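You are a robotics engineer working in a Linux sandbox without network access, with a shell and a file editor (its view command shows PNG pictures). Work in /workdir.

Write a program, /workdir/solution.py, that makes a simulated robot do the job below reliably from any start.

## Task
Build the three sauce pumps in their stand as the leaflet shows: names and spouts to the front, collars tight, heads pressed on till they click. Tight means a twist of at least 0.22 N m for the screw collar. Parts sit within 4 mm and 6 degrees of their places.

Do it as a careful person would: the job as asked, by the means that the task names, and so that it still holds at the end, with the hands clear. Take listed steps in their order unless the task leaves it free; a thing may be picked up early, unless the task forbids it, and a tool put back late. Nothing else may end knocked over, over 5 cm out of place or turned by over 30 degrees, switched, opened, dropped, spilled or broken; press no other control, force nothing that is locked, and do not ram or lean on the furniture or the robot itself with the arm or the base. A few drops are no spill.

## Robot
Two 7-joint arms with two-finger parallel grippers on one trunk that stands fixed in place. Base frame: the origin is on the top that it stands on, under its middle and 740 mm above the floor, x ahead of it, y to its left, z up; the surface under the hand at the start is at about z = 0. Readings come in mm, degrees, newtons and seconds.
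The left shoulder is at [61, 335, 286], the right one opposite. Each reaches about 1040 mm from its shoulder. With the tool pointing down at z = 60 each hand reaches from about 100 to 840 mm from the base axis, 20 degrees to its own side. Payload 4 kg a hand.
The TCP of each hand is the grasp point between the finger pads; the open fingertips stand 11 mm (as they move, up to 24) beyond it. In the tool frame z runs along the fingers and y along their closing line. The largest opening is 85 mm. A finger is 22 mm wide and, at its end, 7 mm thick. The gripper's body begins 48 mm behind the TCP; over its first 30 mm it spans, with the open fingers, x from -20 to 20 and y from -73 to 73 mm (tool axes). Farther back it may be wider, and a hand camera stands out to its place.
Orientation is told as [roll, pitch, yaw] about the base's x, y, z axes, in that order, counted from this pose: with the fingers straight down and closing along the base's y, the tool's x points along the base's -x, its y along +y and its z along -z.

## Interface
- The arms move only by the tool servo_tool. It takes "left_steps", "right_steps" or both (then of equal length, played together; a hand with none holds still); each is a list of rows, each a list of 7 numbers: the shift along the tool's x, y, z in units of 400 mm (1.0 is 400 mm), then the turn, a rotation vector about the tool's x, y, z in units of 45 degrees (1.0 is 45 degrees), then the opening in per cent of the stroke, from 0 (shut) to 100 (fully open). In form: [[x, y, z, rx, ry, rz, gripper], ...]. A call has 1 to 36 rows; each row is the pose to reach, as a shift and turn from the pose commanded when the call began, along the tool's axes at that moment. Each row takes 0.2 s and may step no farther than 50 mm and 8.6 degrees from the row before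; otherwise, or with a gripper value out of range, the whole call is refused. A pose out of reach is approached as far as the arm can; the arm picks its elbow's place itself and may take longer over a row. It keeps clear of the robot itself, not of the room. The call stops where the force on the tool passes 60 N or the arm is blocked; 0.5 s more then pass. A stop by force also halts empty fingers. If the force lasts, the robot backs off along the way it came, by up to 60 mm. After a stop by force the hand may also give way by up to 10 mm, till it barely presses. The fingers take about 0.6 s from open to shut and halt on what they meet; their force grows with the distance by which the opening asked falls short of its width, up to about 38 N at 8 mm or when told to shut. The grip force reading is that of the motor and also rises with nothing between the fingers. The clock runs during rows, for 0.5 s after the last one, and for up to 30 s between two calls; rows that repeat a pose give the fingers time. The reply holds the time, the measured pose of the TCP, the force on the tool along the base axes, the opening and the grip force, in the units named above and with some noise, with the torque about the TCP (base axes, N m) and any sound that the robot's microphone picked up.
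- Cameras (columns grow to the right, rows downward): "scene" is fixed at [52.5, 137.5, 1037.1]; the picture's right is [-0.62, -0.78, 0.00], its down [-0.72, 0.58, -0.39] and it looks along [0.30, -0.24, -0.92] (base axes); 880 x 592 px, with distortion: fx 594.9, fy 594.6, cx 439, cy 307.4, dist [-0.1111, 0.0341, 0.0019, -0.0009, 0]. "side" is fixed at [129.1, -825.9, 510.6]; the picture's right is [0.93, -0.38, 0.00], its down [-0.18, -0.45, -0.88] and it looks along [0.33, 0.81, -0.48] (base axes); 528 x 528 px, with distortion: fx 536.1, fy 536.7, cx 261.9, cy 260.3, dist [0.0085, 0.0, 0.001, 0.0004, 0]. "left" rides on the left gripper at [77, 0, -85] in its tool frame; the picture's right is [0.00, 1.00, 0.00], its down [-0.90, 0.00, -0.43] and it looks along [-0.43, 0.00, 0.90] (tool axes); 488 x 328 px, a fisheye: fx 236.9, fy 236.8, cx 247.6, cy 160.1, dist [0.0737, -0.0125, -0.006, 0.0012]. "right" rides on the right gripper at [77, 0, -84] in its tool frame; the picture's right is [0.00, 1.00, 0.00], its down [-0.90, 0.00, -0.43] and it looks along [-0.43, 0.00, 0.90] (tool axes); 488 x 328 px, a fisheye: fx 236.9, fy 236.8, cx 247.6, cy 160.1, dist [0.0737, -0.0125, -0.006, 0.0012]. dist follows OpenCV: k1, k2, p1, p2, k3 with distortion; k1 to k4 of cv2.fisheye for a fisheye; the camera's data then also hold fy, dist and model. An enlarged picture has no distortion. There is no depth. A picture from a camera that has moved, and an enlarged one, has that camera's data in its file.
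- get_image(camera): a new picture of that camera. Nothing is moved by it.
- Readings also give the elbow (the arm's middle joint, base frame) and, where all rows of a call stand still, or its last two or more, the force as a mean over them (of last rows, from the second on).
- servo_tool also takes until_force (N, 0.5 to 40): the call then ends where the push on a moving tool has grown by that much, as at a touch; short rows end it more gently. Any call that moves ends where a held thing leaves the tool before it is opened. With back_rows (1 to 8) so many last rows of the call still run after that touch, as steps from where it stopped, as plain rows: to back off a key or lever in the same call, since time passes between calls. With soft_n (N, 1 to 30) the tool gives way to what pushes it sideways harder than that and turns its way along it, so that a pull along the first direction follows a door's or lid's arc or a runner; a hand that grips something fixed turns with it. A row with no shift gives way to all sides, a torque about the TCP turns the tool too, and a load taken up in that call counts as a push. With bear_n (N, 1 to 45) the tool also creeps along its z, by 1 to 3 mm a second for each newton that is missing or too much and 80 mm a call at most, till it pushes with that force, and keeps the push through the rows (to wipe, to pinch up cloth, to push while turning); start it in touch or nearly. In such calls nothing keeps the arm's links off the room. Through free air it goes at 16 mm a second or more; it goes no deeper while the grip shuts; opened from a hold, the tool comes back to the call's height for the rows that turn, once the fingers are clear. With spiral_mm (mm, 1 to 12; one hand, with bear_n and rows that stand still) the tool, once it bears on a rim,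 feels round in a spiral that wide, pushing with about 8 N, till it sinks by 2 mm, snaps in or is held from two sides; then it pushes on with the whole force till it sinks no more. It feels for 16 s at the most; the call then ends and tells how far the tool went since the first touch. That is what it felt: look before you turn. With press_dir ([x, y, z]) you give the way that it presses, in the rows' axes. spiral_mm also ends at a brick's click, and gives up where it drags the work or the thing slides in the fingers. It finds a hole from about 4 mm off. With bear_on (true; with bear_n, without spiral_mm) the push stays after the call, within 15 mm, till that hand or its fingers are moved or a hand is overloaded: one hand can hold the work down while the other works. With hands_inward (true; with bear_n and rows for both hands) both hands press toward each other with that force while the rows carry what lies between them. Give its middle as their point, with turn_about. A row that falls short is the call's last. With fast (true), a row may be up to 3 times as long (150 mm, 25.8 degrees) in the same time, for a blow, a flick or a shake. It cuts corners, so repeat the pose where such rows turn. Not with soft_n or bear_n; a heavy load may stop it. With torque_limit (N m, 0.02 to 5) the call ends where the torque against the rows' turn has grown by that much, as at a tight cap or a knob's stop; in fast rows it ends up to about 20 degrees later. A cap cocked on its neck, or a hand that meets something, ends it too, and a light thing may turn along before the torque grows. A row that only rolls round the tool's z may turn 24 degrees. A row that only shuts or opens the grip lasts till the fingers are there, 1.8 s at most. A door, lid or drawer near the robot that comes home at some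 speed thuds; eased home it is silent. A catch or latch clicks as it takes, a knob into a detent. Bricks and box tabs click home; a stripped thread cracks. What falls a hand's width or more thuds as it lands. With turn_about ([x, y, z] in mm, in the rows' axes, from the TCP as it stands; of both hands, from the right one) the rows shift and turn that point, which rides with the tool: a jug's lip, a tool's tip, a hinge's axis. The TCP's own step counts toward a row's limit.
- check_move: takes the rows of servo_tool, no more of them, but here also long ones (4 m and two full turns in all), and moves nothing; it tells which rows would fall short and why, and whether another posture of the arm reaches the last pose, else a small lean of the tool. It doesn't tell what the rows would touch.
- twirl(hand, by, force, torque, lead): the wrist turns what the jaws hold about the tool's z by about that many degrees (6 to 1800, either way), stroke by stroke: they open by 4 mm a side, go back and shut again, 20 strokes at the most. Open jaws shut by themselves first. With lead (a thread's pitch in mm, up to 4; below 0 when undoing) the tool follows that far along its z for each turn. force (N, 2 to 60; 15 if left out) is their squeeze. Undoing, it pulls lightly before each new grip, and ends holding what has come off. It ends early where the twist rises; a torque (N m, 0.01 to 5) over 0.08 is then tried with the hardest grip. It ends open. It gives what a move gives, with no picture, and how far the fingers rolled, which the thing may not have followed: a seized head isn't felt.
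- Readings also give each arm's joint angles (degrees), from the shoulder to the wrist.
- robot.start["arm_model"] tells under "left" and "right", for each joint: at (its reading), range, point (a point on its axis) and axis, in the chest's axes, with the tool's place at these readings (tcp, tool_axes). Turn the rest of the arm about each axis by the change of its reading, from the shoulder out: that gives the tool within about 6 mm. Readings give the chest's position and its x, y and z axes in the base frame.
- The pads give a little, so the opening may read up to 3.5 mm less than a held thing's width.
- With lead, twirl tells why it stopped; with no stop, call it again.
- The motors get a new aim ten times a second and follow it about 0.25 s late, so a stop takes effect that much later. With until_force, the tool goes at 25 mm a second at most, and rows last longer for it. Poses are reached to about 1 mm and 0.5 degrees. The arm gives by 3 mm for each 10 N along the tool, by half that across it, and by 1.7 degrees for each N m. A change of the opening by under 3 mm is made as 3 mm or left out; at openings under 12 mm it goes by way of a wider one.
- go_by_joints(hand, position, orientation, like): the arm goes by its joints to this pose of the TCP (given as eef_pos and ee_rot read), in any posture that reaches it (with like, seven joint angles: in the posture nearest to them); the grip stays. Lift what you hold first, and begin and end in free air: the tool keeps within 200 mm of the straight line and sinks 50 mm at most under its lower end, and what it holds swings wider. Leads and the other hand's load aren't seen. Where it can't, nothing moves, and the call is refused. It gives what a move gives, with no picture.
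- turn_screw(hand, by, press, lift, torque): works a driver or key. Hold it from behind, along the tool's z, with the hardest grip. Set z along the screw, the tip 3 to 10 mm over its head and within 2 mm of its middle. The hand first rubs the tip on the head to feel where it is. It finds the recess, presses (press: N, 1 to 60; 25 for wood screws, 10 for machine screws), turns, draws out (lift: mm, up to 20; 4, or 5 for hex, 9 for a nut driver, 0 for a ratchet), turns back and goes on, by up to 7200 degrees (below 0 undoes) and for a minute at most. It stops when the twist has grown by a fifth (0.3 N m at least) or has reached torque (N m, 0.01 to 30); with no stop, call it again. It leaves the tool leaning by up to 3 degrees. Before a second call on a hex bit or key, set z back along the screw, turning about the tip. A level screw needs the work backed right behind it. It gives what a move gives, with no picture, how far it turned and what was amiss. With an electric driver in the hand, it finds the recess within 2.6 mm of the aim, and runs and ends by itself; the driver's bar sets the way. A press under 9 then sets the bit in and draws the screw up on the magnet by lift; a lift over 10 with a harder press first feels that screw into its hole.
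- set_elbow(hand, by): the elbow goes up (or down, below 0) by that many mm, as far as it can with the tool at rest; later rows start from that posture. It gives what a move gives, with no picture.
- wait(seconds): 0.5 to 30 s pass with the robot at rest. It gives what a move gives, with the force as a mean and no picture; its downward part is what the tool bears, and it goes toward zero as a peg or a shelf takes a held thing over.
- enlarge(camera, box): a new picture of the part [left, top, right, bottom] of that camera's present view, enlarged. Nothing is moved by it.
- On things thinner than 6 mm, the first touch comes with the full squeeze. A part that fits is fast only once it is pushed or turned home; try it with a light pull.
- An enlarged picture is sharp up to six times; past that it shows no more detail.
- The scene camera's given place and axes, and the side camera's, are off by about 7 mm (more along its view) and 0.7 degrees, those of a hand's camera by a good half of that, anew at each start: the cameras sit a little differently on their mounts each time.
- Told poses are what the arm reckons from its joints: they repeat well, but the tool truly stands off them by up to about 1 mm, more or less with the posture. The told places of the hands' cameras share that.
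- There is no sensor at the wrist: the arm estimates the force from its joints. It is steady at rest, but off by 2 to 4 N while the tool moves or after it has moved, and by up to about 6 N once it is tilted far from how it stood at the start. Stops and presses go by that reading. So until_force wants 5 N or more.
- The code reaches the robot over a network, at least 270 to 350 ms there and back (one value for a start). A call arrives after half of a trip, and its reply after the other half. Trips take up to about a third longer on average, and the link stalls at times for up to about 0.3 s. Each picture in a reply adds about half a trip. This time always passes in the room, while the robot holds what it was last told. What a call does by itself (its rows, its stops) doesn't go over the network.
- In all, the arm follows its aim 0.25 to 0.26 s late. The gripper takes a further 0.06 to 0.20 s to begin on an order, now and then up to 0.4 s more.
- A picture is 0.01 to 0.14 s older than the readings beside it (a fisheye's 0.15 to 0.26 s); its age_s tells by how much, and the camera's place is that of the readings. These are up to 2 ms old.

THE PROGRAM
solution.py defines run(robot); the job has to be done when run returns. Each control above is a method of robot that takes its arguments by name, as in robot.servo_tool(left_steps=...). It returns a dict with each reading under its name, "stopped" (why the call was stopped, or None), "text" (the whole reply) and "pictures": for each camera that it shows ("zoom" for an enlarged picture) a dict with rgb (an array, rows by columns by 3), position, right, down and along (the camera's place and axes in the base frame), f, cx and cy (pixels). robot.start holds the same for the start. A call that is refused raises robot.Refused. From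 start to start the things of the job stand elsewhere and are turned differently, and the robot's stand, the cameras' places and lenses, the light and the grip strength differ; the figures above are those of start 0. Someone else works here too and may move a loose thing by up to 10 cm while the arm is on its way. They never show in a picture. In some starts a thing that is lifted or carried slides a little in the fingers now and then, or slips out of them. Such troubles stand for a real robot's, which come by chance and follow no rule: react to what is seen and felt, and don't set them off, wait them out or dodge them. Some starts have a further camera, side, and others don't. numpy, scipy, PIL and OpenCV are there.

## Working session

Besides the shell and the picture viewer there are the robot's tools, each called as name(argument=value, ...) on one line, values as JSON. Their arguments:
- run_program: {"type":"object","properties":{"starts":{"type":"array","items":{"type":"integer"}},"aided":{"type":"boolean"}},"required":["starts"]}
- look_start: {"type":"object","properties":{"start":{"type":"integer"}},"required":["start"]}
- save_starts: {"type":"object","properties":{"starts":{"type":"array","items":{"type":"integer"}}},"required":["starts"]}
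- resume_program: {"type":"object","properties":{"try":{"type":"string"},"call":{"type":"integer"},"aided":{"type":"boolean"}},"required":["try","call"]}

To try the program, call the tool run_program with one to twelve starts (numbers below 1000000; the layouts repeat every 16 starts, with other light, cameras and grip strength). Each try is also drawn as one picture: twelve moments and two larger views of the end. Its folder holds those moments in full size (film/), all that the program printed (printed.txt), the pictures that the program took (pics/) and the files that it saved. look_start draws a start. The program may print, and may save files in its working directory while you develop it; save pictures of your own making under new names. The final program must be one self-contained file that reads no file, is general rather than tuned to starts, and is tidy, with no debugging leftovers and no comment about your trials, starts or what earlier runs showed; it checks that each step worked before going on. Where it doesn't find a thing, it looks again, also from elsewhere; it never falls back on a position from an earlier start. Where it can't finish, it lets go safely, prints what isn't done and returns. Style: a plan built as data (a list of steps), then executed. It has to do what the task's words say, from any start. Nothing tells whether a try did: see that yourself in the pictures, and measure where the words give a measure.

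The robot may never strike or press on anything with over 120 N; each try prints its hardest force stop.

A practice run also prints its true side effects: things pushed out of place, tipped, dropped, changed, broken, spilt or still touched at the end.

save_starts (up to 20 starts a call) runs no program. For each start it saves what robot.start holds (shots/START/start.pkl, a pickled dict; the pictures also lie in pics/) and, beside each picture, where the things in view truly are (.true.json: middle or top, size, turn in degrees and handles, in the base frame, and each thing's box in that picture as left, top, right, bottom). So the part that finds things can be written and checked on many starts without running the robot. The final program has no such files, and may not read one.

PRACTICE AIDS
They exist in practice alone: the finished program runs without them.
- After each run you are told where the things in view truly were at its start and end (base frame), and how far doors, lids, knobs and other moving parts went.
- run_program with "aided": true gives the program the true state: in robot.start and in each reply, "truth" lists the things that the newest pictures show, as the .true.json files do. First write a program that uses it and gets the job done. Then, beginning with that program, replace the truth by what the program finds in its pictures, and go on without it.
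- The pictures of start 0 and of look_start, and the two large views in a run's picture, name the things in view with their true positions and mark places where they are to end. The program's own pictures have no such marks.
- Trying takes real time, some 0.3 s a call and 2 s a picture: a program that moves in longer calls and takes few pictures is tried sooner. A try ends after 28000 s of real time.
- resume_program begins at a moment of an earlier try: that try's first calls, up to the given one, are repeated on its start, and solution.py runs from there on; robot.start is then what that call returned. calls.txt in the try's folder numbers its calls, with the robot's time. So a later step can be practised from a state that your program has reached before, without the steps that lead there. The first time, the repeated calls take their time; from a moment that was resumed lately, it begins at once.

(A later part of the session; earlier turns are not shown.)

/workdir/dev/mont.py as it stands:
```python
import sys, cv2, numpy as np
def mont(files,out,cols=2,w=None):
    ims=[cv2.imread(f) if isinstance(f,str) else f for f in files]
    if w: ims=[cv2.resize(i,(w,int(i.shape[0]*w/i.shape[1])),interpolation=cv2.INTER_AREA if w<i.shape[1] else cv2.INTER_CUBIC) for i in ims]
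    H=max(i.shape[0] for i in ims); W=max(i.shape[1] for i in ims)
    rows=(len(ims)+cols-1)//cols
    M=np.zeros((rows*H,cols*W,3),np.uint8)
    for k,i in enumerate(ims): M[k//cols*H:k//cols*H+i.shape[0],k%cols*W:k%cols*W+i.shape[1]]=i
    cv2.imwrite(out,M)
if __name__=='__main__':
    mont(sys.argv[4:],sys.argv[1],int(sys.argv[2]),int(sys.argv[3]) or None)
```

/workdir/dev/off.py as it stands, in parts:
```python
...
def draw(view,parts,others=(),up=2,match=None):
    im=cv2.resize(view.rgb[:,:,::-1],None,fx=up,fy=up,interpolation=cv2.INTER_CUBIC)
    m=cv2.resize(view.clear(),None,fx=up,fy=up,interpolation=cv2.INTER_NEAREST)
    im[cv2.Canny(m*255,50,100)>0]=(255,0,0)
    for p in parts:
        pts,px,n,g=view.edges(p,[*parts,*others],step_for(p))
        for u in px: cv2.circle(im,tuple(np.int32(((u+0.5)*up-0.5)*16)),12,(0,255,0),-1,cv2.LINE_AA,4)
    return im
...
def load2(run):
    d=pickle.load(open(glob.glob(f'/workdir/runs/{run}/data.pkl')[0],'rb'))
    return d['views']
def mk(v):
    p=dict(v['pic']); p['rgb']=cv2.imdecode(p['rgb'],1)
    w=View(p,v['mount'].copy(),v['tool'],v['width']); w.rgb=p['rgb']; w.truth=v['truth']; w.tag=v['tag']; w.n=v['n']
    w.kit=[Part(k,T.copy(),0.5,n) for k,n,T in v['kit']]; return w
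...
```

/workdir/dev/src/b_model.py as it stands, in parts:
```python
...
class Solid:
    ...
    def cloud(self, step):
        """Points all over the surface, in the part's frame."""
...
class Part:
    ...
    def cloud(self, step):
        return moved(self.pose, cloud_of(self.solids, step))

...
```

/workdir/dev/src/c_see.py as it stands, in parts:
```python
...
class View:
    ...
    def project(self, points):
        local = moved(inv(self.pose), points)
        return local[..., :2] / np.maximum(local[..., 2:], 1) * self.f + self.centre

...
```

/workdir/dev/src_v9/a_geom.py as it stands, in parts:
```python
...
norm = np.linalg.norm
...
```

run_program(starts=[127,113,110,122], aided=true)

```text
start 127: the program ran to its end; ended at 1090 s after 380 calls; force stops 0; side effects: none; picture: runs/033_start127/film.png
truly, at the start (base frame, mm): pump stand middle [435.0, 35.0, 13.0], turned -97.0 degrees; steak crock middle [507.0, 300.0, 39.0], turned 38.0 degrees; pump barrel middle [284.0, -265.0, 45.0], turned -28.0 degrees; pump plunger middle [375.0, -266.0, 30.0], turned -98.0 degrees; chili crock middle [218.0, 97.0, 39.0], turned 72.0 degrees; pump barrel middle [595.0, -302.0, 45.0], turned -130.0 degrees; pump plunger middle [440.0, -275.0, 30.0], turned -98.0 degrees; mustard crock middle [206.0, 317.0, 39.0], turned -151.0 degrees; pump barrel middle [438.0, -404.0, 45.0], turned 160.0 degrees; pump plunger middle [506.0, -284.0, 30.0], turned -98.0 degrees; drip pan middle [202.0, -90.0, 9.0], turned -174.0 degrees; screw collar middle [410.0, 231.0, 9.0], turned -66.0 degrees; pump head middle [228.0, -157.0, 11.0], turned -87.0 degrees; screw collar middle [246.0, 193.0, 9.0], turned -75.0 degrees; pump head middle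 [388.0, -198.0, 11.0], turned -109.0 degrees; screw collar middle [331.0, 273.0, 9.0], turned -57.0 degrees
truly, at the end (base frame, mm): pump stand middle [434.0, 35.0, 13.0], turned -96.0 degrees; steak crock middle [470.0, 119.0, 47.0], turned -96.0 degrees; pump barrel middle [284.0, -265.0, 45.0], turned -28.0 degrees; pump plunger middle [342.0, 130.0, 6.0], turned 66.0 degrees; chili crock middle [460.0, 32.0, 47.0], turned -97.0 degrees; pump barrel middle [595.0, -302.0, 45.0], turned -130.0 degrees; pump plunger middle [440.0, -275.0, 30.0], turned -98.0 degrees; mustard crock middle [451.0, -55.0, 47.0], turned -96.0 degrees; pump barrel middle [438.0, -404.0, 45.0], turned 160.0 degrees; pump plunger middle [506.0, -284.0, 30.0], turned -98.0 degrees; drip pan middle [202.0, -90.0, 9.0], turned -174.0 degrees; screw collar middle [410.0, 231.0, 9.0], turned -66.0 degrees; pump head middle [300.0, 25.0, 11.0], turned 0.0 degrees; screw collar middle [246.0, 193.0, 9.0], turned -75.0 degrees; pump head middle [388.0, -198.0, 11.0], turned -109.0 degrees; screw collar middle [331.0, 273.0, 9.0], turned -57.0 degrees
steak crock: it is not where it was
TEST DROP 0 plunger at [ 69. -78.  95.]
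rescue 0: it is nowhere to be seen
rescue 0: it is not where it was
rescue 0: it is not where it was
  RESCUE 0 plunger False
TEST DROP 1 head at [ 35.  48. 114.]
Traceback (most recent call last):
  File "solution.py", line 1958, in run
    try: _run(robot)
         ~~~~^^^^^^^
  File "solution.py", line 1996, in _run
    print('  RESCUE',n,k,job.persist('rescue %d'%n,rescue,job,part))
                         ~~~~~~~~~~~^^^^^^^^^^^^^^^^^^^^^^^^^^^^^^^
  File "solution.py", line 1954, in perf
    log('==== STEP',title,'real %.0f'%(time.time()-T0)); return _perf(s,title,*a)
                                                                ~~~~~^^^^^^^^^^^^
  File "solution.py", line 1470, in persist
    action(*arguments)
    ~~~~~~^^^^^^^^^^^^
  File "solution.py", line 1986, in rescue
    job.refit(part,job.close_views(part))
    ~~~~~~~~~^^^^^^^^^^^^^^^^^^^^^^^^^^^^
  File "solution.py", line 1928, in g
    if after: after(s,r,*a)
              ~~~~~^^^^^^^^
  File "solution.py", line 1936, in <lambda>
    wrapm(Bench,'refit',lambda s,r,p,v,*a:log('  refit',STACK[-1],len(v),r,pp(p)))
                                                        ~~~~~^^^^
IndexError: list index out of range

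start 113: the program ran to its end; ended at 564 s after 231 calls; force stops 0; side effects: none; picture: runs/033_start113/film.png
truly, at the start (base frame, mm): pump stand middle [414.0, -355.0, 13.0], turned 90.0 degrees; steak crock middle [472.0, -163.0, 39.0], turned -30.0 degrees; pump barrel middle [201.0, -782.0, 45.0], turned 117.0 degrees; pump plunger middle [359.0, -695.0, 30.0], turned -90.0 degrees; chili crock middle [615.0, -105.0, 39.0], turned -2.0 degrees; pump barrel middle [560.0, -684.0, 45.0], turned -79.0 degrees; pump plunger middle [425.0, -695.0, 30.0], turned -90.0 degrees; mustard crock middle [480.0, -37.0, 39.0], turned 7.0 degrees; pump barrel middle [244.0, -626.0, 45.0], turned -131.0 degrees; pump plunger middle [491.0, -694.0, 30.0], turned -90.0 degrees; drip pan middle [145.0, -463.0, 9.0], turned -155.0 degrees; screw collar middle [384.0, -125.0, 9.0], turned -73.0 degrees; pump head middle [320.0, -555.0, 11.0], turned 164.0 degrees; screw collar middle [304.0, -247.0, 9.0], turned 88.0 degrees; pump head middle [399.0, -574.0, 11.0], turned -108.0 degrees; screw collar middle [228.0, -148.0, 9.0], turned -53.0 degrees
truly, at the end (base frame, mm): pump stand middle [414.0, -355.0, 13.0], turned 90.0 degrees; steak crock middle [388.0, -443.0, 47.0], turned 90.0 degrees; pump barrel middle [201.0, -782.0, 45.0], turned 117.0 degrees; pump plunger middle [499.0, -79.0, 25.0], turned 1.0 degrees; chili crock middle [388.0, -355.0, 47.0], turned 90.0 degrees; pump barrel middle [560.0, -684.0, 45.0], turned -79.0 degrees; pump plunger middle [425.0, -695.0, 30.0], turned -90.0 degrees; mustard crock middle [388.0, -267.0, 47.0], turned 90.0 degrees; pump barrel middle [244.0, -626.0, 45.0], turned -131.0 degrees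; pump plunger middle [491.0, -694.0, 30.0], turned -90.0 degrees; drip pan middle [145.0, -463.0, 9.0], turned -155.0 degrees; screw collar middle [384.0, -125.0, 9.0], turned -73.0 degrees; pump head middle [320.0, -555.0, 11.0], turned 164.0 degrees; screw collar middle [304.0, -247.0, 9.0], turned 88.0 degrees; pump head middle [399.0, -574.0, 11.0], turned -108.0 degrees; screw collar middle [228.0, -148.0, 9.0], turned -53.0 degrees
TEST DROP 0 plunger at [ 62.  37. 108.]
Traceback (most recent call last):
  File "solution.py", line 1958, in run
    try: _run(robot)
         ~~~~^^^^^^^
  File "solution.py", line 1996, in _run
    print('  RESCUE',n,k,job.persist('rescue %d'%n,rescue,job,part))
                         ~~~~~~~~~~~^^^^^^^^^^^^^^^^^^^^^^^^^^^^^^^
  File "solution.py", line 1954, in perf
    log('==== STEP',title,'real %.0f'%(time.time()-T0)); return _perf(s,title,*a)
                                                                ~~~~~^^^^^^^^^^^^
  File "solution.py", line 1470, in persist
    action(*arguments)
    ~~~~~~^^^^^^^^^^^^
  File "solution.py", line 1986, in rescue
    job.refit(part,job.close_views(part))
    ~~~~~~~~~^^^^^^^^^^^^^^^^^^^^^^^^^^^^
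  File "solution.py", line 1928, in g
    if after: after(s,r,*a)
              ~~~~~^^^^^^^^
  File "solution.py", line 1936, in <lambda>
    wrapm(Bench,'refit',lambda s,r,p,v,*a:log('  refit',STACK[-1],len(v),r,pp(p)))
                                                        ~~~~~^^^^
IndexError: list index out of range

start 110: the program ran to its end; ended at 579 s after 228 calls; force stops 0; side effects: none; picture: runs/033_start110/film.png
truly, at the start (base frame, mm): pump stand middle [394.0, -519.0, 13.0], turned -94.0 degrees; steak crock middle [604.0, -147.0, 39.0], turned 10.0 degrees; pump barrel middle [237.0, -868.0, 45.0], turned -32.0 degrees; pump plunger middle [385.0, -776.0, 30.0], turned -87.0 degrees; chili crock middle [234.0, -172.0, 39.0], turned -105.0 degrees; pump barrel middle [302.0, -817.0, 45.0], turned 92.0 degrees; pump plunger middle [451.0, -773.0, 30.0], turned -87.0 degrees; mustard crock middle [473.0, -263.0, 39.0], turned -56.0 degrees; pump barrel middle [213.0, -733.0, 45.0], turned 129.0 degrees; pump plunger middle [517.0, -769.0, 30.0], turned -87.0 degrees; drip pan middle [190.0, -526.0, 9.0], turned -119.0 degrees; screw collar middle [387.0, -225.0, 9.0], turned -94.0 degrees; pump head middle [307.0, -706.0, 11.0], turned -103.0 degrees; screw collar middle [297.0, -320.0, 9.0], turned -63.0 degrees; pump head middle [409.0, -695.0, 11.0], turned -88.0 degrees; screw collar middle [222.0, -309.0, 9.0], turned -104.0 degrees
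truly, at the end (base frame, mm): pump stand middle [394.0, -519.0, 13.0], turned -94.0 degrees; steak crock middle [426.0, -432.0, 47.0], turned -94.0 degrees; pump barrel middle [237.0, -868.0, 45.0], turned -32.0 degrees; pump plunger middle [500.0, -200.0, 25.0], turned 135.0 degrees; chili crock middle [420.0, -521.0, 47.0], turned -93.0 degrees; pump barrel middle [302.0, -817.0, 45.0], turned 92.0 degrees; pump plunger middle [451.0, -773.0, 30.0], turned -87.0 degrees; mustard crock middle [415.0, -609.0, 47.0], turned -94.0 degrees; pump barrel middle [213.0, -733.0, 45.0], turned 129.0 degrees; pump plunger middle [517.0, -769.0, 30.0], turned -87.0 degrees; drip pan middle [190.0, -526.0, 9.0], turned -119.0 degrees; screw collar middle [387.0, -225.0, 9.0], turned -94.0 degrees; pump head middle [307.0, -706.0, 11.0], turned -103.0 degrees; screw collar middle [297.0, -320.0, 9.0], turned -63.0 degrees; pump head middle [409.0, -695.0, 11.0], turned -88.0 degrees; screw collar middle [222.0, -309.0, 9.0], turned -104.0 degrees
TEST DROP 0 plunger at [ 61. -94. 133.]
Traceback (most recent call last):
  File "solution.py", line 1958, in run
    try: _run(robot)
         ~~~~^^^^^^^
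  File "solution.py", line 1996, in _run
    print('  RESCUE',n,k,job.persist('rescue %d'%n,rescue,job,part))
                         ~~~~~~~~~~~^^^^^^^^^^^^^^^^^^^^^^^^^^^^^^^
  File "solution.py", line 1954, in perf
    log('==== STEP',title,'real %.0f'%(time.time()-T0)); return _perf(s,title,*a)
                                                                ~~~~~^^^^^^^^^^^^
  File "solution.py", line 1470, in persist
    action(*arguments)
    ~~~~~~^^^^^^^^^^^^
  File "solution.py", line 1986, in rescue
    job.refit(part,job.close_views(part))
    ~~~~~~~~~^^^^^^^^^^^^^^^^^^^^^^^^^^^^
  File "solution.py", line 1928, in g
    if after: after(s,r,*a)
              ~~~~~^^^^^^^^
  File "solution.py", line 1936, in <lambda>
    wrapm(Bench,'refit',lambda s,r,p,v,*a:log('  refit',STACK[-1],len(v),r,pp(p)))
                                                        ~~~~~^^^^
IndexError: list index out of range

start 122: the program ran to its end; ended at 1999 s after 654 calls; force stops 0; side effects: none; picture: runs/033_start122/film.png
truly, at the start (base frame, mm): pump stand middle [395.0, -400.0, 13.0], turned -94.0 degrees; steak crock middle [484.0, -87.0, 39.0], turned -54.0 degrees; pump barrel middle [245.0, -490.0, 45.0], turned -66.0 degrees; pump plunger middle [340.0, -689.0, 30.0], turned -86.0 degrees; chili crock middle [387.0, -200.0, 39.0], turned -69.0 degrees; pump barrel middle [346.0, -805.0, 45.0], turned 72.0 degrees; pump plunger middle [405.0, -684.0, 30.0], turned -86.0 degrees; mustard crock middle [355.0, -30.0, 39.0], turned -166.0 degrees; pump barrel middle [606.0, -728.0, 45.0], turned -90.0 degrees; pump plunger middle [471.0, -679.0, 30.0], turned -86.0 degrees; drip pan middle [172.0, -403.0, 9.0], turned 93.0 degrees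; screw collar middle [387.0, -119.0, 9.0], turned -72.0 degrees; pump head middle [245.0, -585.0, 11.0], turned 27.0 degrees; screw collar middle [255.0, -233.0, 9.0], turned 27.0 degrees; pump head middle [328.0, -593.0, 11.0], turned -73.0 degrees; screw collar middle [156.0, -136.0, 9.0], turned -56.0 degrees
truly, at the end (base frame, mm): pump stand middle [395.0, -400.0, 13.0], turned -94.0 degrees; steak crock middle [428.0, -315.0, 47.0], turned -94.0 degrees; pump barrel middle [245.0, -490.0, 45.0], turned -66.0 degrees; pump plunger middle [369.0, -298.0, 21.0], turned 1.0 degrees; chili crock middle [421.0, -402.0, 47.0], turned -94.0 degrees; pump barrel middle [346.0, -805.0, 45.0], turned 72.0 degrees; pump plunger middle [405.0, -684.0, 30.0], turned -86.0 degrees; mustard crock middle [415.0, -489.0, 47.0], turned -95.0 degrees; pump barrel middle [606.0, -728.0, 45.0], turned -90.0 degrees; pump plunger middle [471.0, -679.0, 30.0], turned -86.0 degrees; drip pan middle [172.0, -403.0, 9.0], turned 93.0 degrees; screw collar middle [360.0, -120.0, 9.0], turned -102.0 degrees; pump head middle [245.0, -585.0, 11.0], turned 27.0 degrees; screw collar middle [255.0, -233.0, 9.0], turned 27.0 degrees; pump head middle [328.0, -593.0, 11.0], turned -73.0 degrees; screw collar middle [156.0, -136.0, 9.0], turned -56.0 degrees
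TEST DROP 0 plunger at [  56. -100.   99.]
rescue 0: it is nowhere to be seen
rescue 0: it lies otherwise than it seemed
rescue 0: no hand can take it as it lies
  RESCUE 0 plunger False
TEST DROP 1 head at [ 28. 119. 111.]
rescue 1: it does not come to lie handily
  RESCUE 1 head True
TEST DROP 2 collar at [ 32.  65. 111.]
rescue 2: it is nowhere to be seen
Traceback (most recent call last):
  File "solution.py", line 1958, in run
    try: _run(robot)
         ~~~~^^^^^^^
  File "solution.py", line 1996, in _run
    print('  RESCUE',n,k,job.persist('rescue %d'%n,rescue,job,part))
                         ~~~~~~~~~~~^^^^^^^^^^^^^^^^^^^^^^^^^^^^^^^
  File "solution.py", line 1954, in perf
    log('==== STEP',title,'real %.0f'%(time.time()-T0)); return _perf(s,title,*a)
                                                                ~~~~~^^^^^^^^^^^^
  File "solution.py", line 1470, in persist
    action(*arguments)
    ~~~~~~^^^^^^^^^^^^
  File "solution.py", line 1986, in rescue
    job.refit(part,job.close_views(part))
    ~~~~~~~~~^^^^^^^^^^^^^^^^^^^^^^^^^^^^
  File "solution.py", line 1928, in g
    if after: after(s,r,*a)
              ~~~~~^^^^^^^^
  File "solution.py", line 1936, in <lambda>
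    wrapm(Bench,'refit',lambda s,r,p,v,*a:log('  refit',STACK[-1],len(v),r,pp(p)))
                                                        ~~~~~^^^^
IndexError: list index out of range
```

```bash
cd /workdir; sed -i "s/log('  refit',STACK\[-1\]/log('  refit',(STACK or [''])[-1]/" dev/log.py; for s in 127 122; do echo "#### $s"; sed -n '/==== STEP drop 0/,$p' runs/033_start$s/log.txt | grep -v "^   #" | grep -v "^        " | grep -v "^  ->" | sed '/Traceback/,$d' | sed 's/  */ /g' | cut -c1-175; done
```

```text
#### 127
==== STEP drop 0 real 689
 refit pick 1 True plunger [ 375.1 -266.1 5. ] yaw 82.5 lean 0.0 sc 0.77 | true-est [-0.1 0.1 0. ] dyaw 90 tilt 0 z [5.0, 55.0]
 refit pick 2 True plunger [ 374.8 -266.3 5. ] yaw 82.5 lean 0.0 sc 0.60 | true-est [0.2 0.3 0. ] dyaw 90 tilt 0 z [5.0, 55.0]
!! TEST DROP 0 plunger at [ 69. -78. 95.]
==== STEP rescue 0 real 716
 setback it is nowhere to be seen
!! rescue 0: it is nowhere to be seen
 refit seek 2 True plunger [365.6 120.8 6. ] yaw -23.2 lean 90.0 sc 0.51 | true-est [-0.7 -0.8 0. ] dyaw -1 tilt 90 z [-2.0, 14.0]
 rolled plunger [365.7 121.2 5. ] yaw 157.2 lean 88.0 sc 0.53 | true-est [-0.7 -0.9 0.1] dyaw 179 tilt 90 z [-2.0, 14.0]
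 seek plunger [365.6 120.8 6. ] yaw -23.2 lean 90.0 sc 0.51 | true-est [-0.7 -0.8 0. ] dyaw -1 tilt 90 z [-2.0, 14.0]
 lies at [101.3 -84.2 6. ] x [-0. 0. -1.] z [ 1. -0.3 -0. ]
 way right cost 35 lean 57 turn 180
 refit pick 1 False plunger [365.6 120.8 6. ] yaw -23.2 lean 90.0 sc 0.51 | true-est [-0.7 -0.8 0. ] dyaw -1 tilt 90 z [-2.0, 14.0]
 setback it is not where it was
!! rescue 0: it is not where it was
 refit seek 2 True plunger [364.6 121.2 6. ] yaw 156.8 lean 90.0 sc 0.45 | true-est [ 0.4 -1. -0. ] dyaw 179 tilt 90 z [-2.0, 14.0]
 rolled plunger [364.8 121.1 5.6] yaw 157.7 lean 86.9 sc 0.46 | true-est [ 0.3 -0.6 -1. ] dyaw 178 tilt 90 z [-2.0, 14.0]
 seek plunger [364.6 121.2 6. ] yaw 156.8 lean 90.0 sc 0.45 | true-est [ 0.4 -1. -0. ] dyaw 179 tilt 90 z [-2.0, 14.0]
 lies at [102.5 -84.3 6. ] x [ 0. -0. -1.] z [ 1. -0.3 0. ]
 way right cost 35 lean 57 turn 180
 refit pick 1 False plunger [364.6 121.2 6. ] yaw 156.8 lean 90.0 sc 0.45 | true-est [ 0.4 -1. -0. ] dyaw 179 tilt 90 z [-2.0, 14.0]
 setback it is not where it was
!! rescue 0: it is not where it was
!! RESCUE 0 plunger False
==== STEP drop 1 real 1106
 refit pick 1 True head [ 252.3 -155.6 0. ] yaw -177.2 lean 0.0 sc 0.65 | true-est [-0.3 -0.3 0.5] dyaw 0 tilt 0 z [0.0, 21.0]
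 refit pick 2 True head [ 252.2 -155.3 0. ] yaw -177.1 lean 0.0 sc 0.54 | true-est [-0.3 -0.5 0.5] dyaw 0 tilt 0 z [0.0, 21.0]
!! TEST DROP 1 head at [ 35. 48. 114.]
==== STEP rescue 1 real 1133
 refit seek 2 True head [388.2 -2. 5.7] yaw -98.3 lean 0.5 sc 0.60 | true-est [ 0.2 -0.2 0.9] dyaw 0 tilt 0 z [6.0, 27.0]
 rolled head [388.2 -2. 5.7] yaw -98.3 lean 0.4 sc 0.60 | true-est [ 0.2 -0.2 0.9] dyaw 0 tilt 0 z [6.0, 27.0]
 seek head [388.2 -2. 5.7] yaw -98.3 lean 0.5 sc 0.60 | true-est [ 0.2 -0.2 0.9] dyaw 0 tilt 0 z [6.0, 27.0]
 lies at [41.9 58.1 15.7] x [ 0. 1. -0.] z [-0. 0. 1.]
 refit pick 1 True head [389.1 -2. 5.7] yaw -98.3 lean 0.5 sc 0.52 | true-est [-0.7 -0.2 0.9] dyaw 0 tilt 0 z [6.0, 27.0]
 refit pick 2 True head [389.2 -2.2 5.7] yaw -98.4 lean 0.5 sc 0.50 | true-est [-0.8 0. 0.9] dyaw 0 tilt 0 z [6.0, 27.0]
 inhand True head [311.5 45.8 28.9] yaw -114.2 lean 0.1 sc 0.50 | true-est [0.3 1.1 1.6] dyaw 1 tilt 0 z [30.0, 51.0]
 way right cost 13 lean 0 turn -30
 refit pick 1 True head [316. 46.8 0. ] yaw -119.3 lean 0.0 sc 0.62 | true-est [0.7 0.1 0.5] dyaw 0 tilt 0 z [0.0, 21.0]
 refit pick 2 True head [316. 46.9 0. ] yaw -119.2 lean 0.0 sc 0.58 | true-est [0.7 0. 0.5] dyaw 0 tilt 0 z [0.0, 21.0]
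 inhand False head [300. 50.5 30.3] yaw -90.0 lean 0.3 sc 0.58 | true-est [-0. -0.4 0.3] dyaw -0 tilt 0 z [30.0, 51.0]
#### 122
==== STEP drop 0 real 568
 refit pick 1 True plunger [ 340.1 -689. 5. ] yaw 93.9 lean 0.0 sc 0.88 | true-est [-0.1 -0. 0. ] dyaw 90 tilt 0 z [5.0, 55.0]
 refit pick 2 True plunger [ 340.1 -688.9 5. ] yaw 93.9 lean 0.0 sc 0.85 | true-est [-0.1 -0.1 0. ] dyaw 90 tilt 0 z [5.0, 55.0]
!! TEST DROP 0 plunger at [ 56. -100. 99.]
==== STEP rescue 0 real 596
 refit seek 2 False plunger [ 338.9 -690.6 5. ] yaw -0.0 lean 0.0 sc 0.00 | true-est [66.1 6.6 0. ] dyaw -176 tilt 0 z [5.0, 55.0]
 rolled plunger [ 330.1 -692.1 70.8] yaw 152.1 lean 166.8 sc 0.26 | true-est [ 69.9 10.7 -16.5] dyaw 32 tilt 0 z [5.0, 55.0]
 setback the right arm finds no clear way
 setback the right arm finds no clear way
 refit seek 0 False plunger [ 151.2 -369.9 6. ] yaw 92.9 lean 90.0 sc 0.00 | true-est [216.5 96.9 15. ] dyaw 178 tilt 65 z [5.0, 37.0]
 rolled plunger [ 151.2 -369.9 23.9] yaw 92.8 lean 90.0 sc 0.00 | true-est [216.5 96.9 -2.9] dyaw 178 tilt 65 z [5.0, 37.0]
 setback the right arm finds no clear way
 setback the right arm finds no clear way
 refit seek 0 False plunger [ 150.7 -361.8 6. ] yaw -87.1 lean 90.0 sc 0.00 | true-est [216.8 88.7 15. ] dyaw -2 tilt 65 z [5.0, 37.0]
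 rolled plunger [ 150.7 -361.8 23.9] yaw -86.7 lean 90.0 sc 0.00 | true-est [216.8 88.7 -2.9] dyaw -2 tilt 65 z [5.0, 37.0]
 setback it is nowhere to be seen
!! rescue 0: it is nowhere to be seen
 refit seek 2 True plunger [ 346.6 -296.3 11.9] yaw 1.8 lean 73.4 sc 0.67 | true-est [-1.6 -1.9 2. ] dyaw -91 tilt 65 z [5.0, 37.0]
 rolled plunger [ 346.7 -295.8 10.9] yaw -5.1 lean 64.3 sc 0.74 | true-est [-0.1 -0.2 -0.7] dyaw -84 tilt 65 z [5.0, 37.0]
 seek plunger [ 346.6 -296.3 11.9] yaw 1.8 lean 73.4 sc 0.67 | true-est [-1.6 -1.9 2. ] dyaw -91 tilt 65 z [5.0, 37.0]
 lies at [ 33.2 -101. 18.9] x [-0.3 -0. -1. ] z [-0.9 -0.1 0.3]
 refit pick 1 True plunger [ 345.3 -295.8 9.6] yaw 1.8 lean 73.4 sc 0.59 | true-est [-0.2 -0.4 4.3] dyaw -91 tilt 65 z [5.0, 37.0]
 refit pick 2 True plunger [ 386.6 -299.5 7. ] yaw 103.4 lean 89.5 sc 0.65 | true-est [ 7.3 -0.5 13.8] dyaw 168 tilt 65 z [5.0, 37.0]
 setback it lies otherwise than it seemed
!! rescue 0: it lies otherwise than it seemed
 lies at [ 40.8 -99. 7.2] x [ 0. -0. -1.] z [ 1. -0. 0.]
 refit take_stock 2 True collar [ 256.3 -232.1 0. ] yaw -0.0 lean 0.0 sc 0.84 | true-est [-1.3 -0.9 0.5] dyaw -63 tilt 0 z [0.0, 17.0]
 setback no hand can take it as it lies
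!! rescue 0: no hand can take it as it lies
!! RESCUE 0 plunger False
==== STEP drop 1 real 1013
 refit pick 1 True head [ 456.9 -619. 0. ] yaw 172.6 lean 0.0 sc 0.77 | true-est [-105.1 22.9 0.5] dyaw 24 tilt 0 z [0.0, 21.0]
 refit pick 2 True head [ 456.7 -618.9 0. ] yaw 172.7 lean 0.0 sc 0.73 | true-est [-104.9 22.8 0.5] dyaw 24 tilt 0 z [0.0, 21.0]
!! TEST DROP 1 head at [ 28. 119. 111.]
==== STEP rescue 1 real 1040
 refit seek 2 False head [ 344.8 -487.5 21. ] yaw -143.2 lean 176.5 sc 0.00 | true-est [ 1.9 -91.5 1.9] dyaw -20 tilt 0 z [0.0, 21.0]
 rolled head [ 344.9 -487.6 27.6] yaw -142.8 lean 171.4 sc 0.68 | true-est [ 3.3 -90.3 -9.8] dyaw -20 tilt 0 z [0.0, 21.0]
 seek head [ 344.9 -487.6 27.6] yaw -142.8 lean 171.4 sc 0.68 | true-est [ 3.3 -90.3 -9.8] dyaw -20 tilt 0 z [0.0, 21.0]
 lies at [ 57. 102.9 20. ] x [0.7 0.7 0.1] z [ 0.1 0.1 -1. ]
 refit pick 1 True head [ 345.1 -488.2 27.6] yaw -142.9 lean 171.4 sc 0.72 | true-est [ 3.2 -89.7 -9.8] dyaw -20 tilt 0 z [0.0, 21.0]
 refit pick 2 True head [ 344.7 -488.1 27.6] yaw -142.8 lean 171.4 sc 0.69 | true-est [ 3.6 -89.8 -9.8] dyaw -20 tilt 0 z [0.0, 21.0]
 inhand False head [280.6 -77.7 56.7] yaw -119.6 lean 125.2 sc 0.69 | true-est [ -16.2 -490.7 -39.7] dyaw 57 tilt 0 z [0.0, 21.0]
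 refit seek 2 True head [261.1 -73.1 20.4] yaw -112.4 lean 178.3 sc 0.73 | true-est [ -6.9 -489.4 0.4] dyaw 49 tilt 0 z [0.0, 21.0]
 rolled head [261.1 -73.1 20.5] yaw -112.5 lean 178.2 sc 0.72 | true-est [ -6.9 -489.4 0.4] dyaw 49 tilt 0 z [0.0, 21.0]
 seek head [261.1 -73.1 20.4] yaw -112.4 lean 178.3 sc 0.73 | true-est [ -6.9 -489.4 0.4] dyaw 49 tilt 0 z [0.0, 21.0]
 refit pick 1 True head [260.9 -73. 20.4] yaw -112.4 lean 178.3 sc 0.72 | true-est [ -6.7 -489.5 0.4] dyaw 49 tilt 0 z [0.0, 21.0]
 refit pick 2 True head [261. -72.9 20.4] yaw -112.4 lean 178.3 sc 0.73 | true-est [ -6.8 -489.6 0.4] dyaw 49 tilt 0 z [0.0, 21.0]
 inhand False head [477.3 -98.1 57.2] yaw -59.7 lean 125.2 sc 0.73 | true-est [-168.8 -478.5 -40.1] dyaw -103 tilt 0 z [0.0, 21.0]
 refit seek 2 True head [499.7 -93.8 21.2] yaw -63.3 lean 178.5 sc 0.72 | true-est [-182.5 -477.5 -0.3] dyaw -100 tilt 0 z [0.0, 21.0]
 rolled head [499.7 -93.8 21.2] yaw -63.4 lean 178.6 sc 0.70 | true-est [-182.5 -477.5 -0.3] dyaw -100 tilt 0 z [0.0, 21.0]
 seek head [499.7 -93.8 21.2] yaw -63.3 lean 178.5 sc 0.72 | true-est [-182.5 -477.5 -0.3] dyaw -100 tilt 0 z [0.0, 21.0]
 refit pick 1 True head [500. -93.3 21.2] yaw -63.8 lean 178.5 sc 0.72 | true-est [-182.6 -477.9 -0.3] dyaw -99 tilt 0 z [0.0, 21.0]
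 refit pick 2 True head [499.9 -93.3 21.2] yaw -63.8 lean 178.5 sc 0.72 | true-est [-182.5 -477.9 -0.3] dyaw -99 tilt 0 z [0.0, 21.0]
 inhand False head [281.5 -78.5 55.9] yaw -120.0 lean 125.0 sc 0.72 | true-est [ -17.1 -490. -38.9] dyaw 57 tilt 0 z [0.0, 21.0]
 refit seek 2 True head [261.9 -70. 20.5] yaw -116.6 lean 178.7 sc 0.65 | true-est [ -6.4 -493.6 1.4] dyaw 54 tilt 0 z [0.0, 21.0]
 rolled head [262. -70. 20.3] yaw -116.5 lean 178.4 sc 0.71 | true-est [ -6.2 -493.2 0.5] dyaw 53 tilt 0 z [0.0, 21.0]
 seek head [261.9 -70. 20.5] yaw -116.6 lean 178.7 sc 0.65 | true-est [ -6.4 -493.6 1.4] dyaw 54 tilt 0 z [0.0, 21.0]
 refit pick 1 True head [261.9 -70. 20.5] yaw -116.7 lean 178.7 sc 0.75 | true-est [ -6.4 -493.6 1.4] dyaw 54 tilt 0 z [0.0, 21.0]
 refit pick 2 True head [261.9 -70.1 20.5] yaw -116.6 lean 178.7 sc 0.74 | true-est [ -6.4 -493.5 1.4] dyaw 54 tilt 0 z [0.0, 21.0]
 inhand True head [ 507.6 -149.2 57.6] yaw 123.3 lean 125.0 sc 0.74 | true-est [-173.6 -468.6 -40.4] dyaw 74 tilt 0 z [0.0, 21.0]
 refit seek 2 True head [ 524.8 -135.7 20.7] yaw 127.7 lean 178.4 sc 0.73 | true-est [-182. -476.5 0.2] dyaw 69 tilt 0 z [0.0, 21.0]
 rolled head [ 524.9 -135.7 20.7] yaw 127.7 lean 178.5 sc 0.72 | true-est [-182.1 -476.5 0.2] dyaw 69 tilt 0 z [0.0, 21.0]
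 seek head [ 524.8 -135.7 20.7] yaw 127.7 lean 178.4 sc 0.73 | true-est [-182. -476.5 0.2] dyaw 69 tilt 0 z [0.0, 21.0]
 refit pick 1 True head [ 525.2 -136. 20.7] yaw 127.8 lean 178.4 sc 0.74 | true-est [-182.3 -476.2 0.2] dyaw 69 tilt 0 z [0.0, 21.0]
 refit pick 2 True head [ 525. -135.9 20.7] yaw 127.7 lean 178.4 sc 0.75 | true-est [-182.2 -476.3 0.2] dyaw 69 tilt 0 z [0.0, 21.0]
 inhand False head [282.1 -79.4 57.8] yaw -119.9 lean 125.1 sc 0.75 | true-est [ -17.7 -489.1 -40.8] dyaw 57 tilt 0 z [0.0, 21.0]
 refit seek 2 True head [260.7 -72.8 20.2] yaw -114.2 lean 178.1 sc 0.73 | true-est [ -5.8 -490. 0.5] dyaw 51 tilt 0 z [0.0, 21.0]
 rolled head [260.7 -72.8 20.2] yaw -114.2 lean 178.3 sc 0.71 | true-est [ -5.8 -490. 0.6] dyaw 51 tilt 0 z [0.0, 21.0]
 seek head [260.7 -72.8 20.2] yaw -114.2 lean 178.1 sc 0.73 | true-est [ -5.8 -490. 0.5] dyaw 51 tilt 0 z [0.0, 21.0]
 refit pick 1 True head [260.5 -72.8 20.2] yaw -114.2 lean 178.1 sc 0.73 | true-est [ -5.6 -490. 0.5] dyaw 51 tilt 0 z [0.0, 21.0]
 refit pick 2 True head [260.6 -72.7 20.2] yaw -114.2 lean 178.1 sc 0.72 | true-est [ -5.7 -490.1 0.5] dyaw 51 tilt 0 z [0.0, 21.0]
 inhand False head [477.8 -98.9 57.5] yaw -60.1 lean 125.0 sc 0.72 | true-est [-169.3 -477.6 -40.7] dyaw -103 tilt 0 z [0.0, 21.0]
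 refit seek 2 True head [499.3 -93.1 20.7] yaw -63.2 lean 178.9 sc 0.70 | true-est [-182.3 -478.5 0.7] dyaw -100 tilt 0 z [0.0, 21.0]
 rolled head [499.4 -92.8 20.3] yaw -63.0 lean 178.7 sc 0.71 | true-est [-182.3 -478.5 0.7] dyaw -100 tilt 0 z [0.0, 21.0]
 seek head [499.3 -93.1 20.7] yaw -63.2 lean 178.9 sc 0.70 | true-est [-182.3 -478.5 0.7] dyaw -100 tilt 0 z [0.0, 21.0]
 setback it does not come to lie handily
!! rescue 1: it does not come to lie handily
 lies at [ -89.1 -299.6 10.7] x [-0.5 0.9 0. ] z [-0. -0. -1.]
 open table
!! RESCUE 1 head True
==== STEP drop 2 real 2049
 refit pick 1 True collar [ 387.5 -118.7 0. ] yaw -0.0 lean 0.0 sc 0.97 | true-est [-0.5 -0.3 0.5] dyaw -162 tilt 0 z [0.0, 17.0]
 refit pick 2 True collar [ 387.4 -118.9 0. ] yaw -0.0 lean 0.0 sc 0.84 | true-est [-0.4 -0.1 0.5] dyaw -162 tilt 0 z [0.0, 17.0]
!! TEST DROP 2 collar at [ 32. 65. 111.]
==== STEP rescue 2 real 2077
 setback it is nowhere to be seen
!! rescue 2: it is nowhere to be seen
 refit seek 2 False collar [ 266.1 -577.9 29. ] yaw -155.9 lean 64.3 sc 0.00 | true-est [ 93.9 119. -8.7] dyaw -12 tilt 26 z [3.0, 45.0]
 rolled collar [ 259.3 -579.1 35.7] yaw 141.9 lean 155.8 sc 0.16 | true-est [ 91. 119.3 -3.9] dyaw 50 tilt 26 z [3.0, 45.0]
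 refit seek 2 True collar [ 350. -462. 31.7] yaw -180.0 lean 156.1 sc 0.50 | true-est [-0.5 0. 0.1] dyaw 12 tilt 26 z [3.0, 45.0]
 rolled collar [ 357.3 -462.1 16.8] yaw 175.9 lean 26.4 sc 0.74 | true-est [-0.5 -0.1 -0.4] dyaw 16 tilt 26 z [3.0, 45.0]
 seek collar [ 357.3 -462.1 16.8] yaw 175.9 lean 26.4 sc 0.74 | true-est [-0.5 -0.1 -0.4] dyaw 16 tilt 26 z [3.0, 45.0]
 lies at [37. 65.5 23.7] x [ 0.9 0. -0.4] z [0.4 0. 0.9]
 way right cost 23 lean 36 turn 0
 refit pick 1 True collar [ 357.4 -462.6 16.8] yaw 175.9 lean 26.4 sc 0.74 | true-est [-0.7 0.3 -0.4] dyaw 16 tilt 26 z [3.0, 45.0]
 refit pick 2 True collar [ 357.4 -462.6 16.8] yaw 175.9 lean 26.4 sc 0.75 | true-est [-0.6 0.3 -0.4] dyaw 16 tilt 26 z [3.0, 45.0]
 inhand False collar [ 361.6 -120.4 28.7] yaw 149.9 lean 0.4 sc 0.75 | true-est [-0.5 -0.6 -0.2] dyaw 18 tilt 1 z [28.0, 46.0]
```

```bash
cd /workdir; grep -h -A9 "inhand.* head .*lean 1[0-3][0-9]\.\|inhand.* head .*lean 3[0-9]\." runs/0[12]*/log.txt | grep "inhand.*head" | sed 's/  */ /g' | cut -c1-80 | head -20; for r in runs/0[12]*; do [ -f $r/log.txt ] && grep -h "inhand.* head \| seek head" $r/log.txt | sed 's/.*\(inhand\|seek\).*lean \([0-9.]*\) .*/\1:\2/' | tr '\n' ' ' | grep -E "inhand:(1[0-9][0-9]|[3-9][0-9])\." | sed "s|^|$r |" | cut -c1-260; done; grep -n "picture\|refit\|setback" runs/033_start127/log.txt | sed -n '/refit seek/,$p' | grep -B3 "refit pick 1 False" | cut -c1-80;  grep -n "picture\|refit\|setback" runs/033_start122/log.txt | grep -B6 "refit pick 2 True plunger \[ 386" | cut -c1-80
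```

```text
 inhand False head [ 379.5 -557.3 37.8] yaw -59.9 lean 34.9 sc 0.58 | true-est [
 inhand True head [ 212.1 -589.4 38.9] yaw -62.6 lean 35.1 sc 0.52 | true-est [-
 inhand False head [308.7 50.1 38.2] yaw 150.2 lean 34.8 sc 0.57 | true-est [ 0.
 inhand True head [451.1 372. 55.8] yaw 2.1 lean 124.7 sc 0.55 | true-est [ 2.3 
 inhand False head [460.8 403. 38.3] yaw -59.8 lean 35.1 sc 0.51 | true-est [ -6
 inhand False head [248.9 151. 57.8] yaw -179.8 lean 124.9 sc 0.66 | true-est [ 
 inhand False head [248.4 89.6 37.7] yaw -150.1 lean 34.8 sc 0.54 | true-est [ 0
 inhand True head [ 220.2 -715.3 59.9] yaw -30.6 lean 124.8 sc 0.55
 inhand True head [ 277.5 -540.2 38.7] yaw -32.9 lean 35.2 sc 0.57 | true-est [-
runs/021_start65 seek:90.0 inhand:34.9 seek:1.1 inhand:0.3 seek:93.1 inhand:35.1 seek:1.3 inhand:0.1 
runs/021_start85 seek:90.0 inhand:34.8 seek:0.0 inhand:0.2 seek:0.0 seek:0.0 seek:0.0 seek:0.0 seek:0.0 seek:0.0 seek:0.0 
runs/021_start91 seek:176.5 inhand:124.7 seek:0.0 inhand:0.1 seek:90.0 inhand:35.1 seek:1.5 
runs/021_start95 seek:0.0 seek:177.6 inhand:124.9 seek:91.7 inhand:34.8 seek:0.4 inhand:0.2 seek:176.5 seek:176.5 seek:176.5 seek:176.5 seek:176.5 seek:176.5 seek:176.5 
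runs/025_start110 inhand:0.2 seek:176.5 inhand:124.8 seek:0.0 inhand:0.2 inhand:0.4 
runs/028_start73 seek:149.2 inhand:0.2 seek:10.1 seek:90.0 seek:90.0 inhand:35.2 seek:0.0 inhand:0.2 
379:   #284 picture 120 f 1404
380:  refit seek 2 True plunger [365.6 120.8   6. ] yaw -23.2 lean 90.0 sc 0.51 
390:   #290 picture 121 f 1216
391:  refit pick 1 False plunger [365.6 120.8   6. ] yaw -23.2 lean 90.0 sc 0.51
--
411:   #308 picture 129 f 1401
412:  refit seek 2 True plunger [364.6 121.2   6. ] yaw 156.8 lean 90.0 sc 0.45 
421:   #313 picture 130 f 1210
422:  refit pick 1 False plunger [364.6 121.2   6. ] yaw 156.8 lean 90.0 sc 0.45
375:   #275 picture 116 f 1389
377:   #277 picture 117 f 1401
378:  refit seek 2 True plunger [ 346.6 -296.3   11.9] yaw 1.8 lean 73.4 sc 0.67
386:   #282 picture 118 f 1136
387:  refit pick 1 True plunger [ 345.3 -295.8    9.6] yaw 1.8 lean 73.4 sc 0.59
389:   #284 picture 119 f 1309
390:  refit pick 2 True plunger [ 386.6 -299.5    7. ] yaw 103.4 lean 89.5 sc 0.
```

```bash
cd /workdir/dev; cat v.py; cat > t69.py <<'E'
from off import *
im=[]
for run,ks in (('033_start127',(119,120,121,130)),('033_start122',(116,117,118,119))):
    vs=load2(run)
    for k in ks:
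        w=mk(vs[k]); c=min((p for p in w.kit if p.kind=='plunger'),key=lambda p:norm(w.project(p.cloud(100).mean(0))-w.centre*0-w.size/2))
        im.append(draw(w,[c],w.kit,1))
mont(im,'o.png',4,380)
E
python t69.py
```

```text
import sys
from off import *
vs=load2(sys.argv[1]); idx=[int(a) for a in sys.argv[2].split(',')]
size=int(sys.argv[4]) if len(sys.argv)>4 else 300
mont([raw(mk(vs[i]),size) for i in idx],'/workdir/dev/o.png',int(sys.argv[3]) if len(sys.argv)>3 else 4,size)
```

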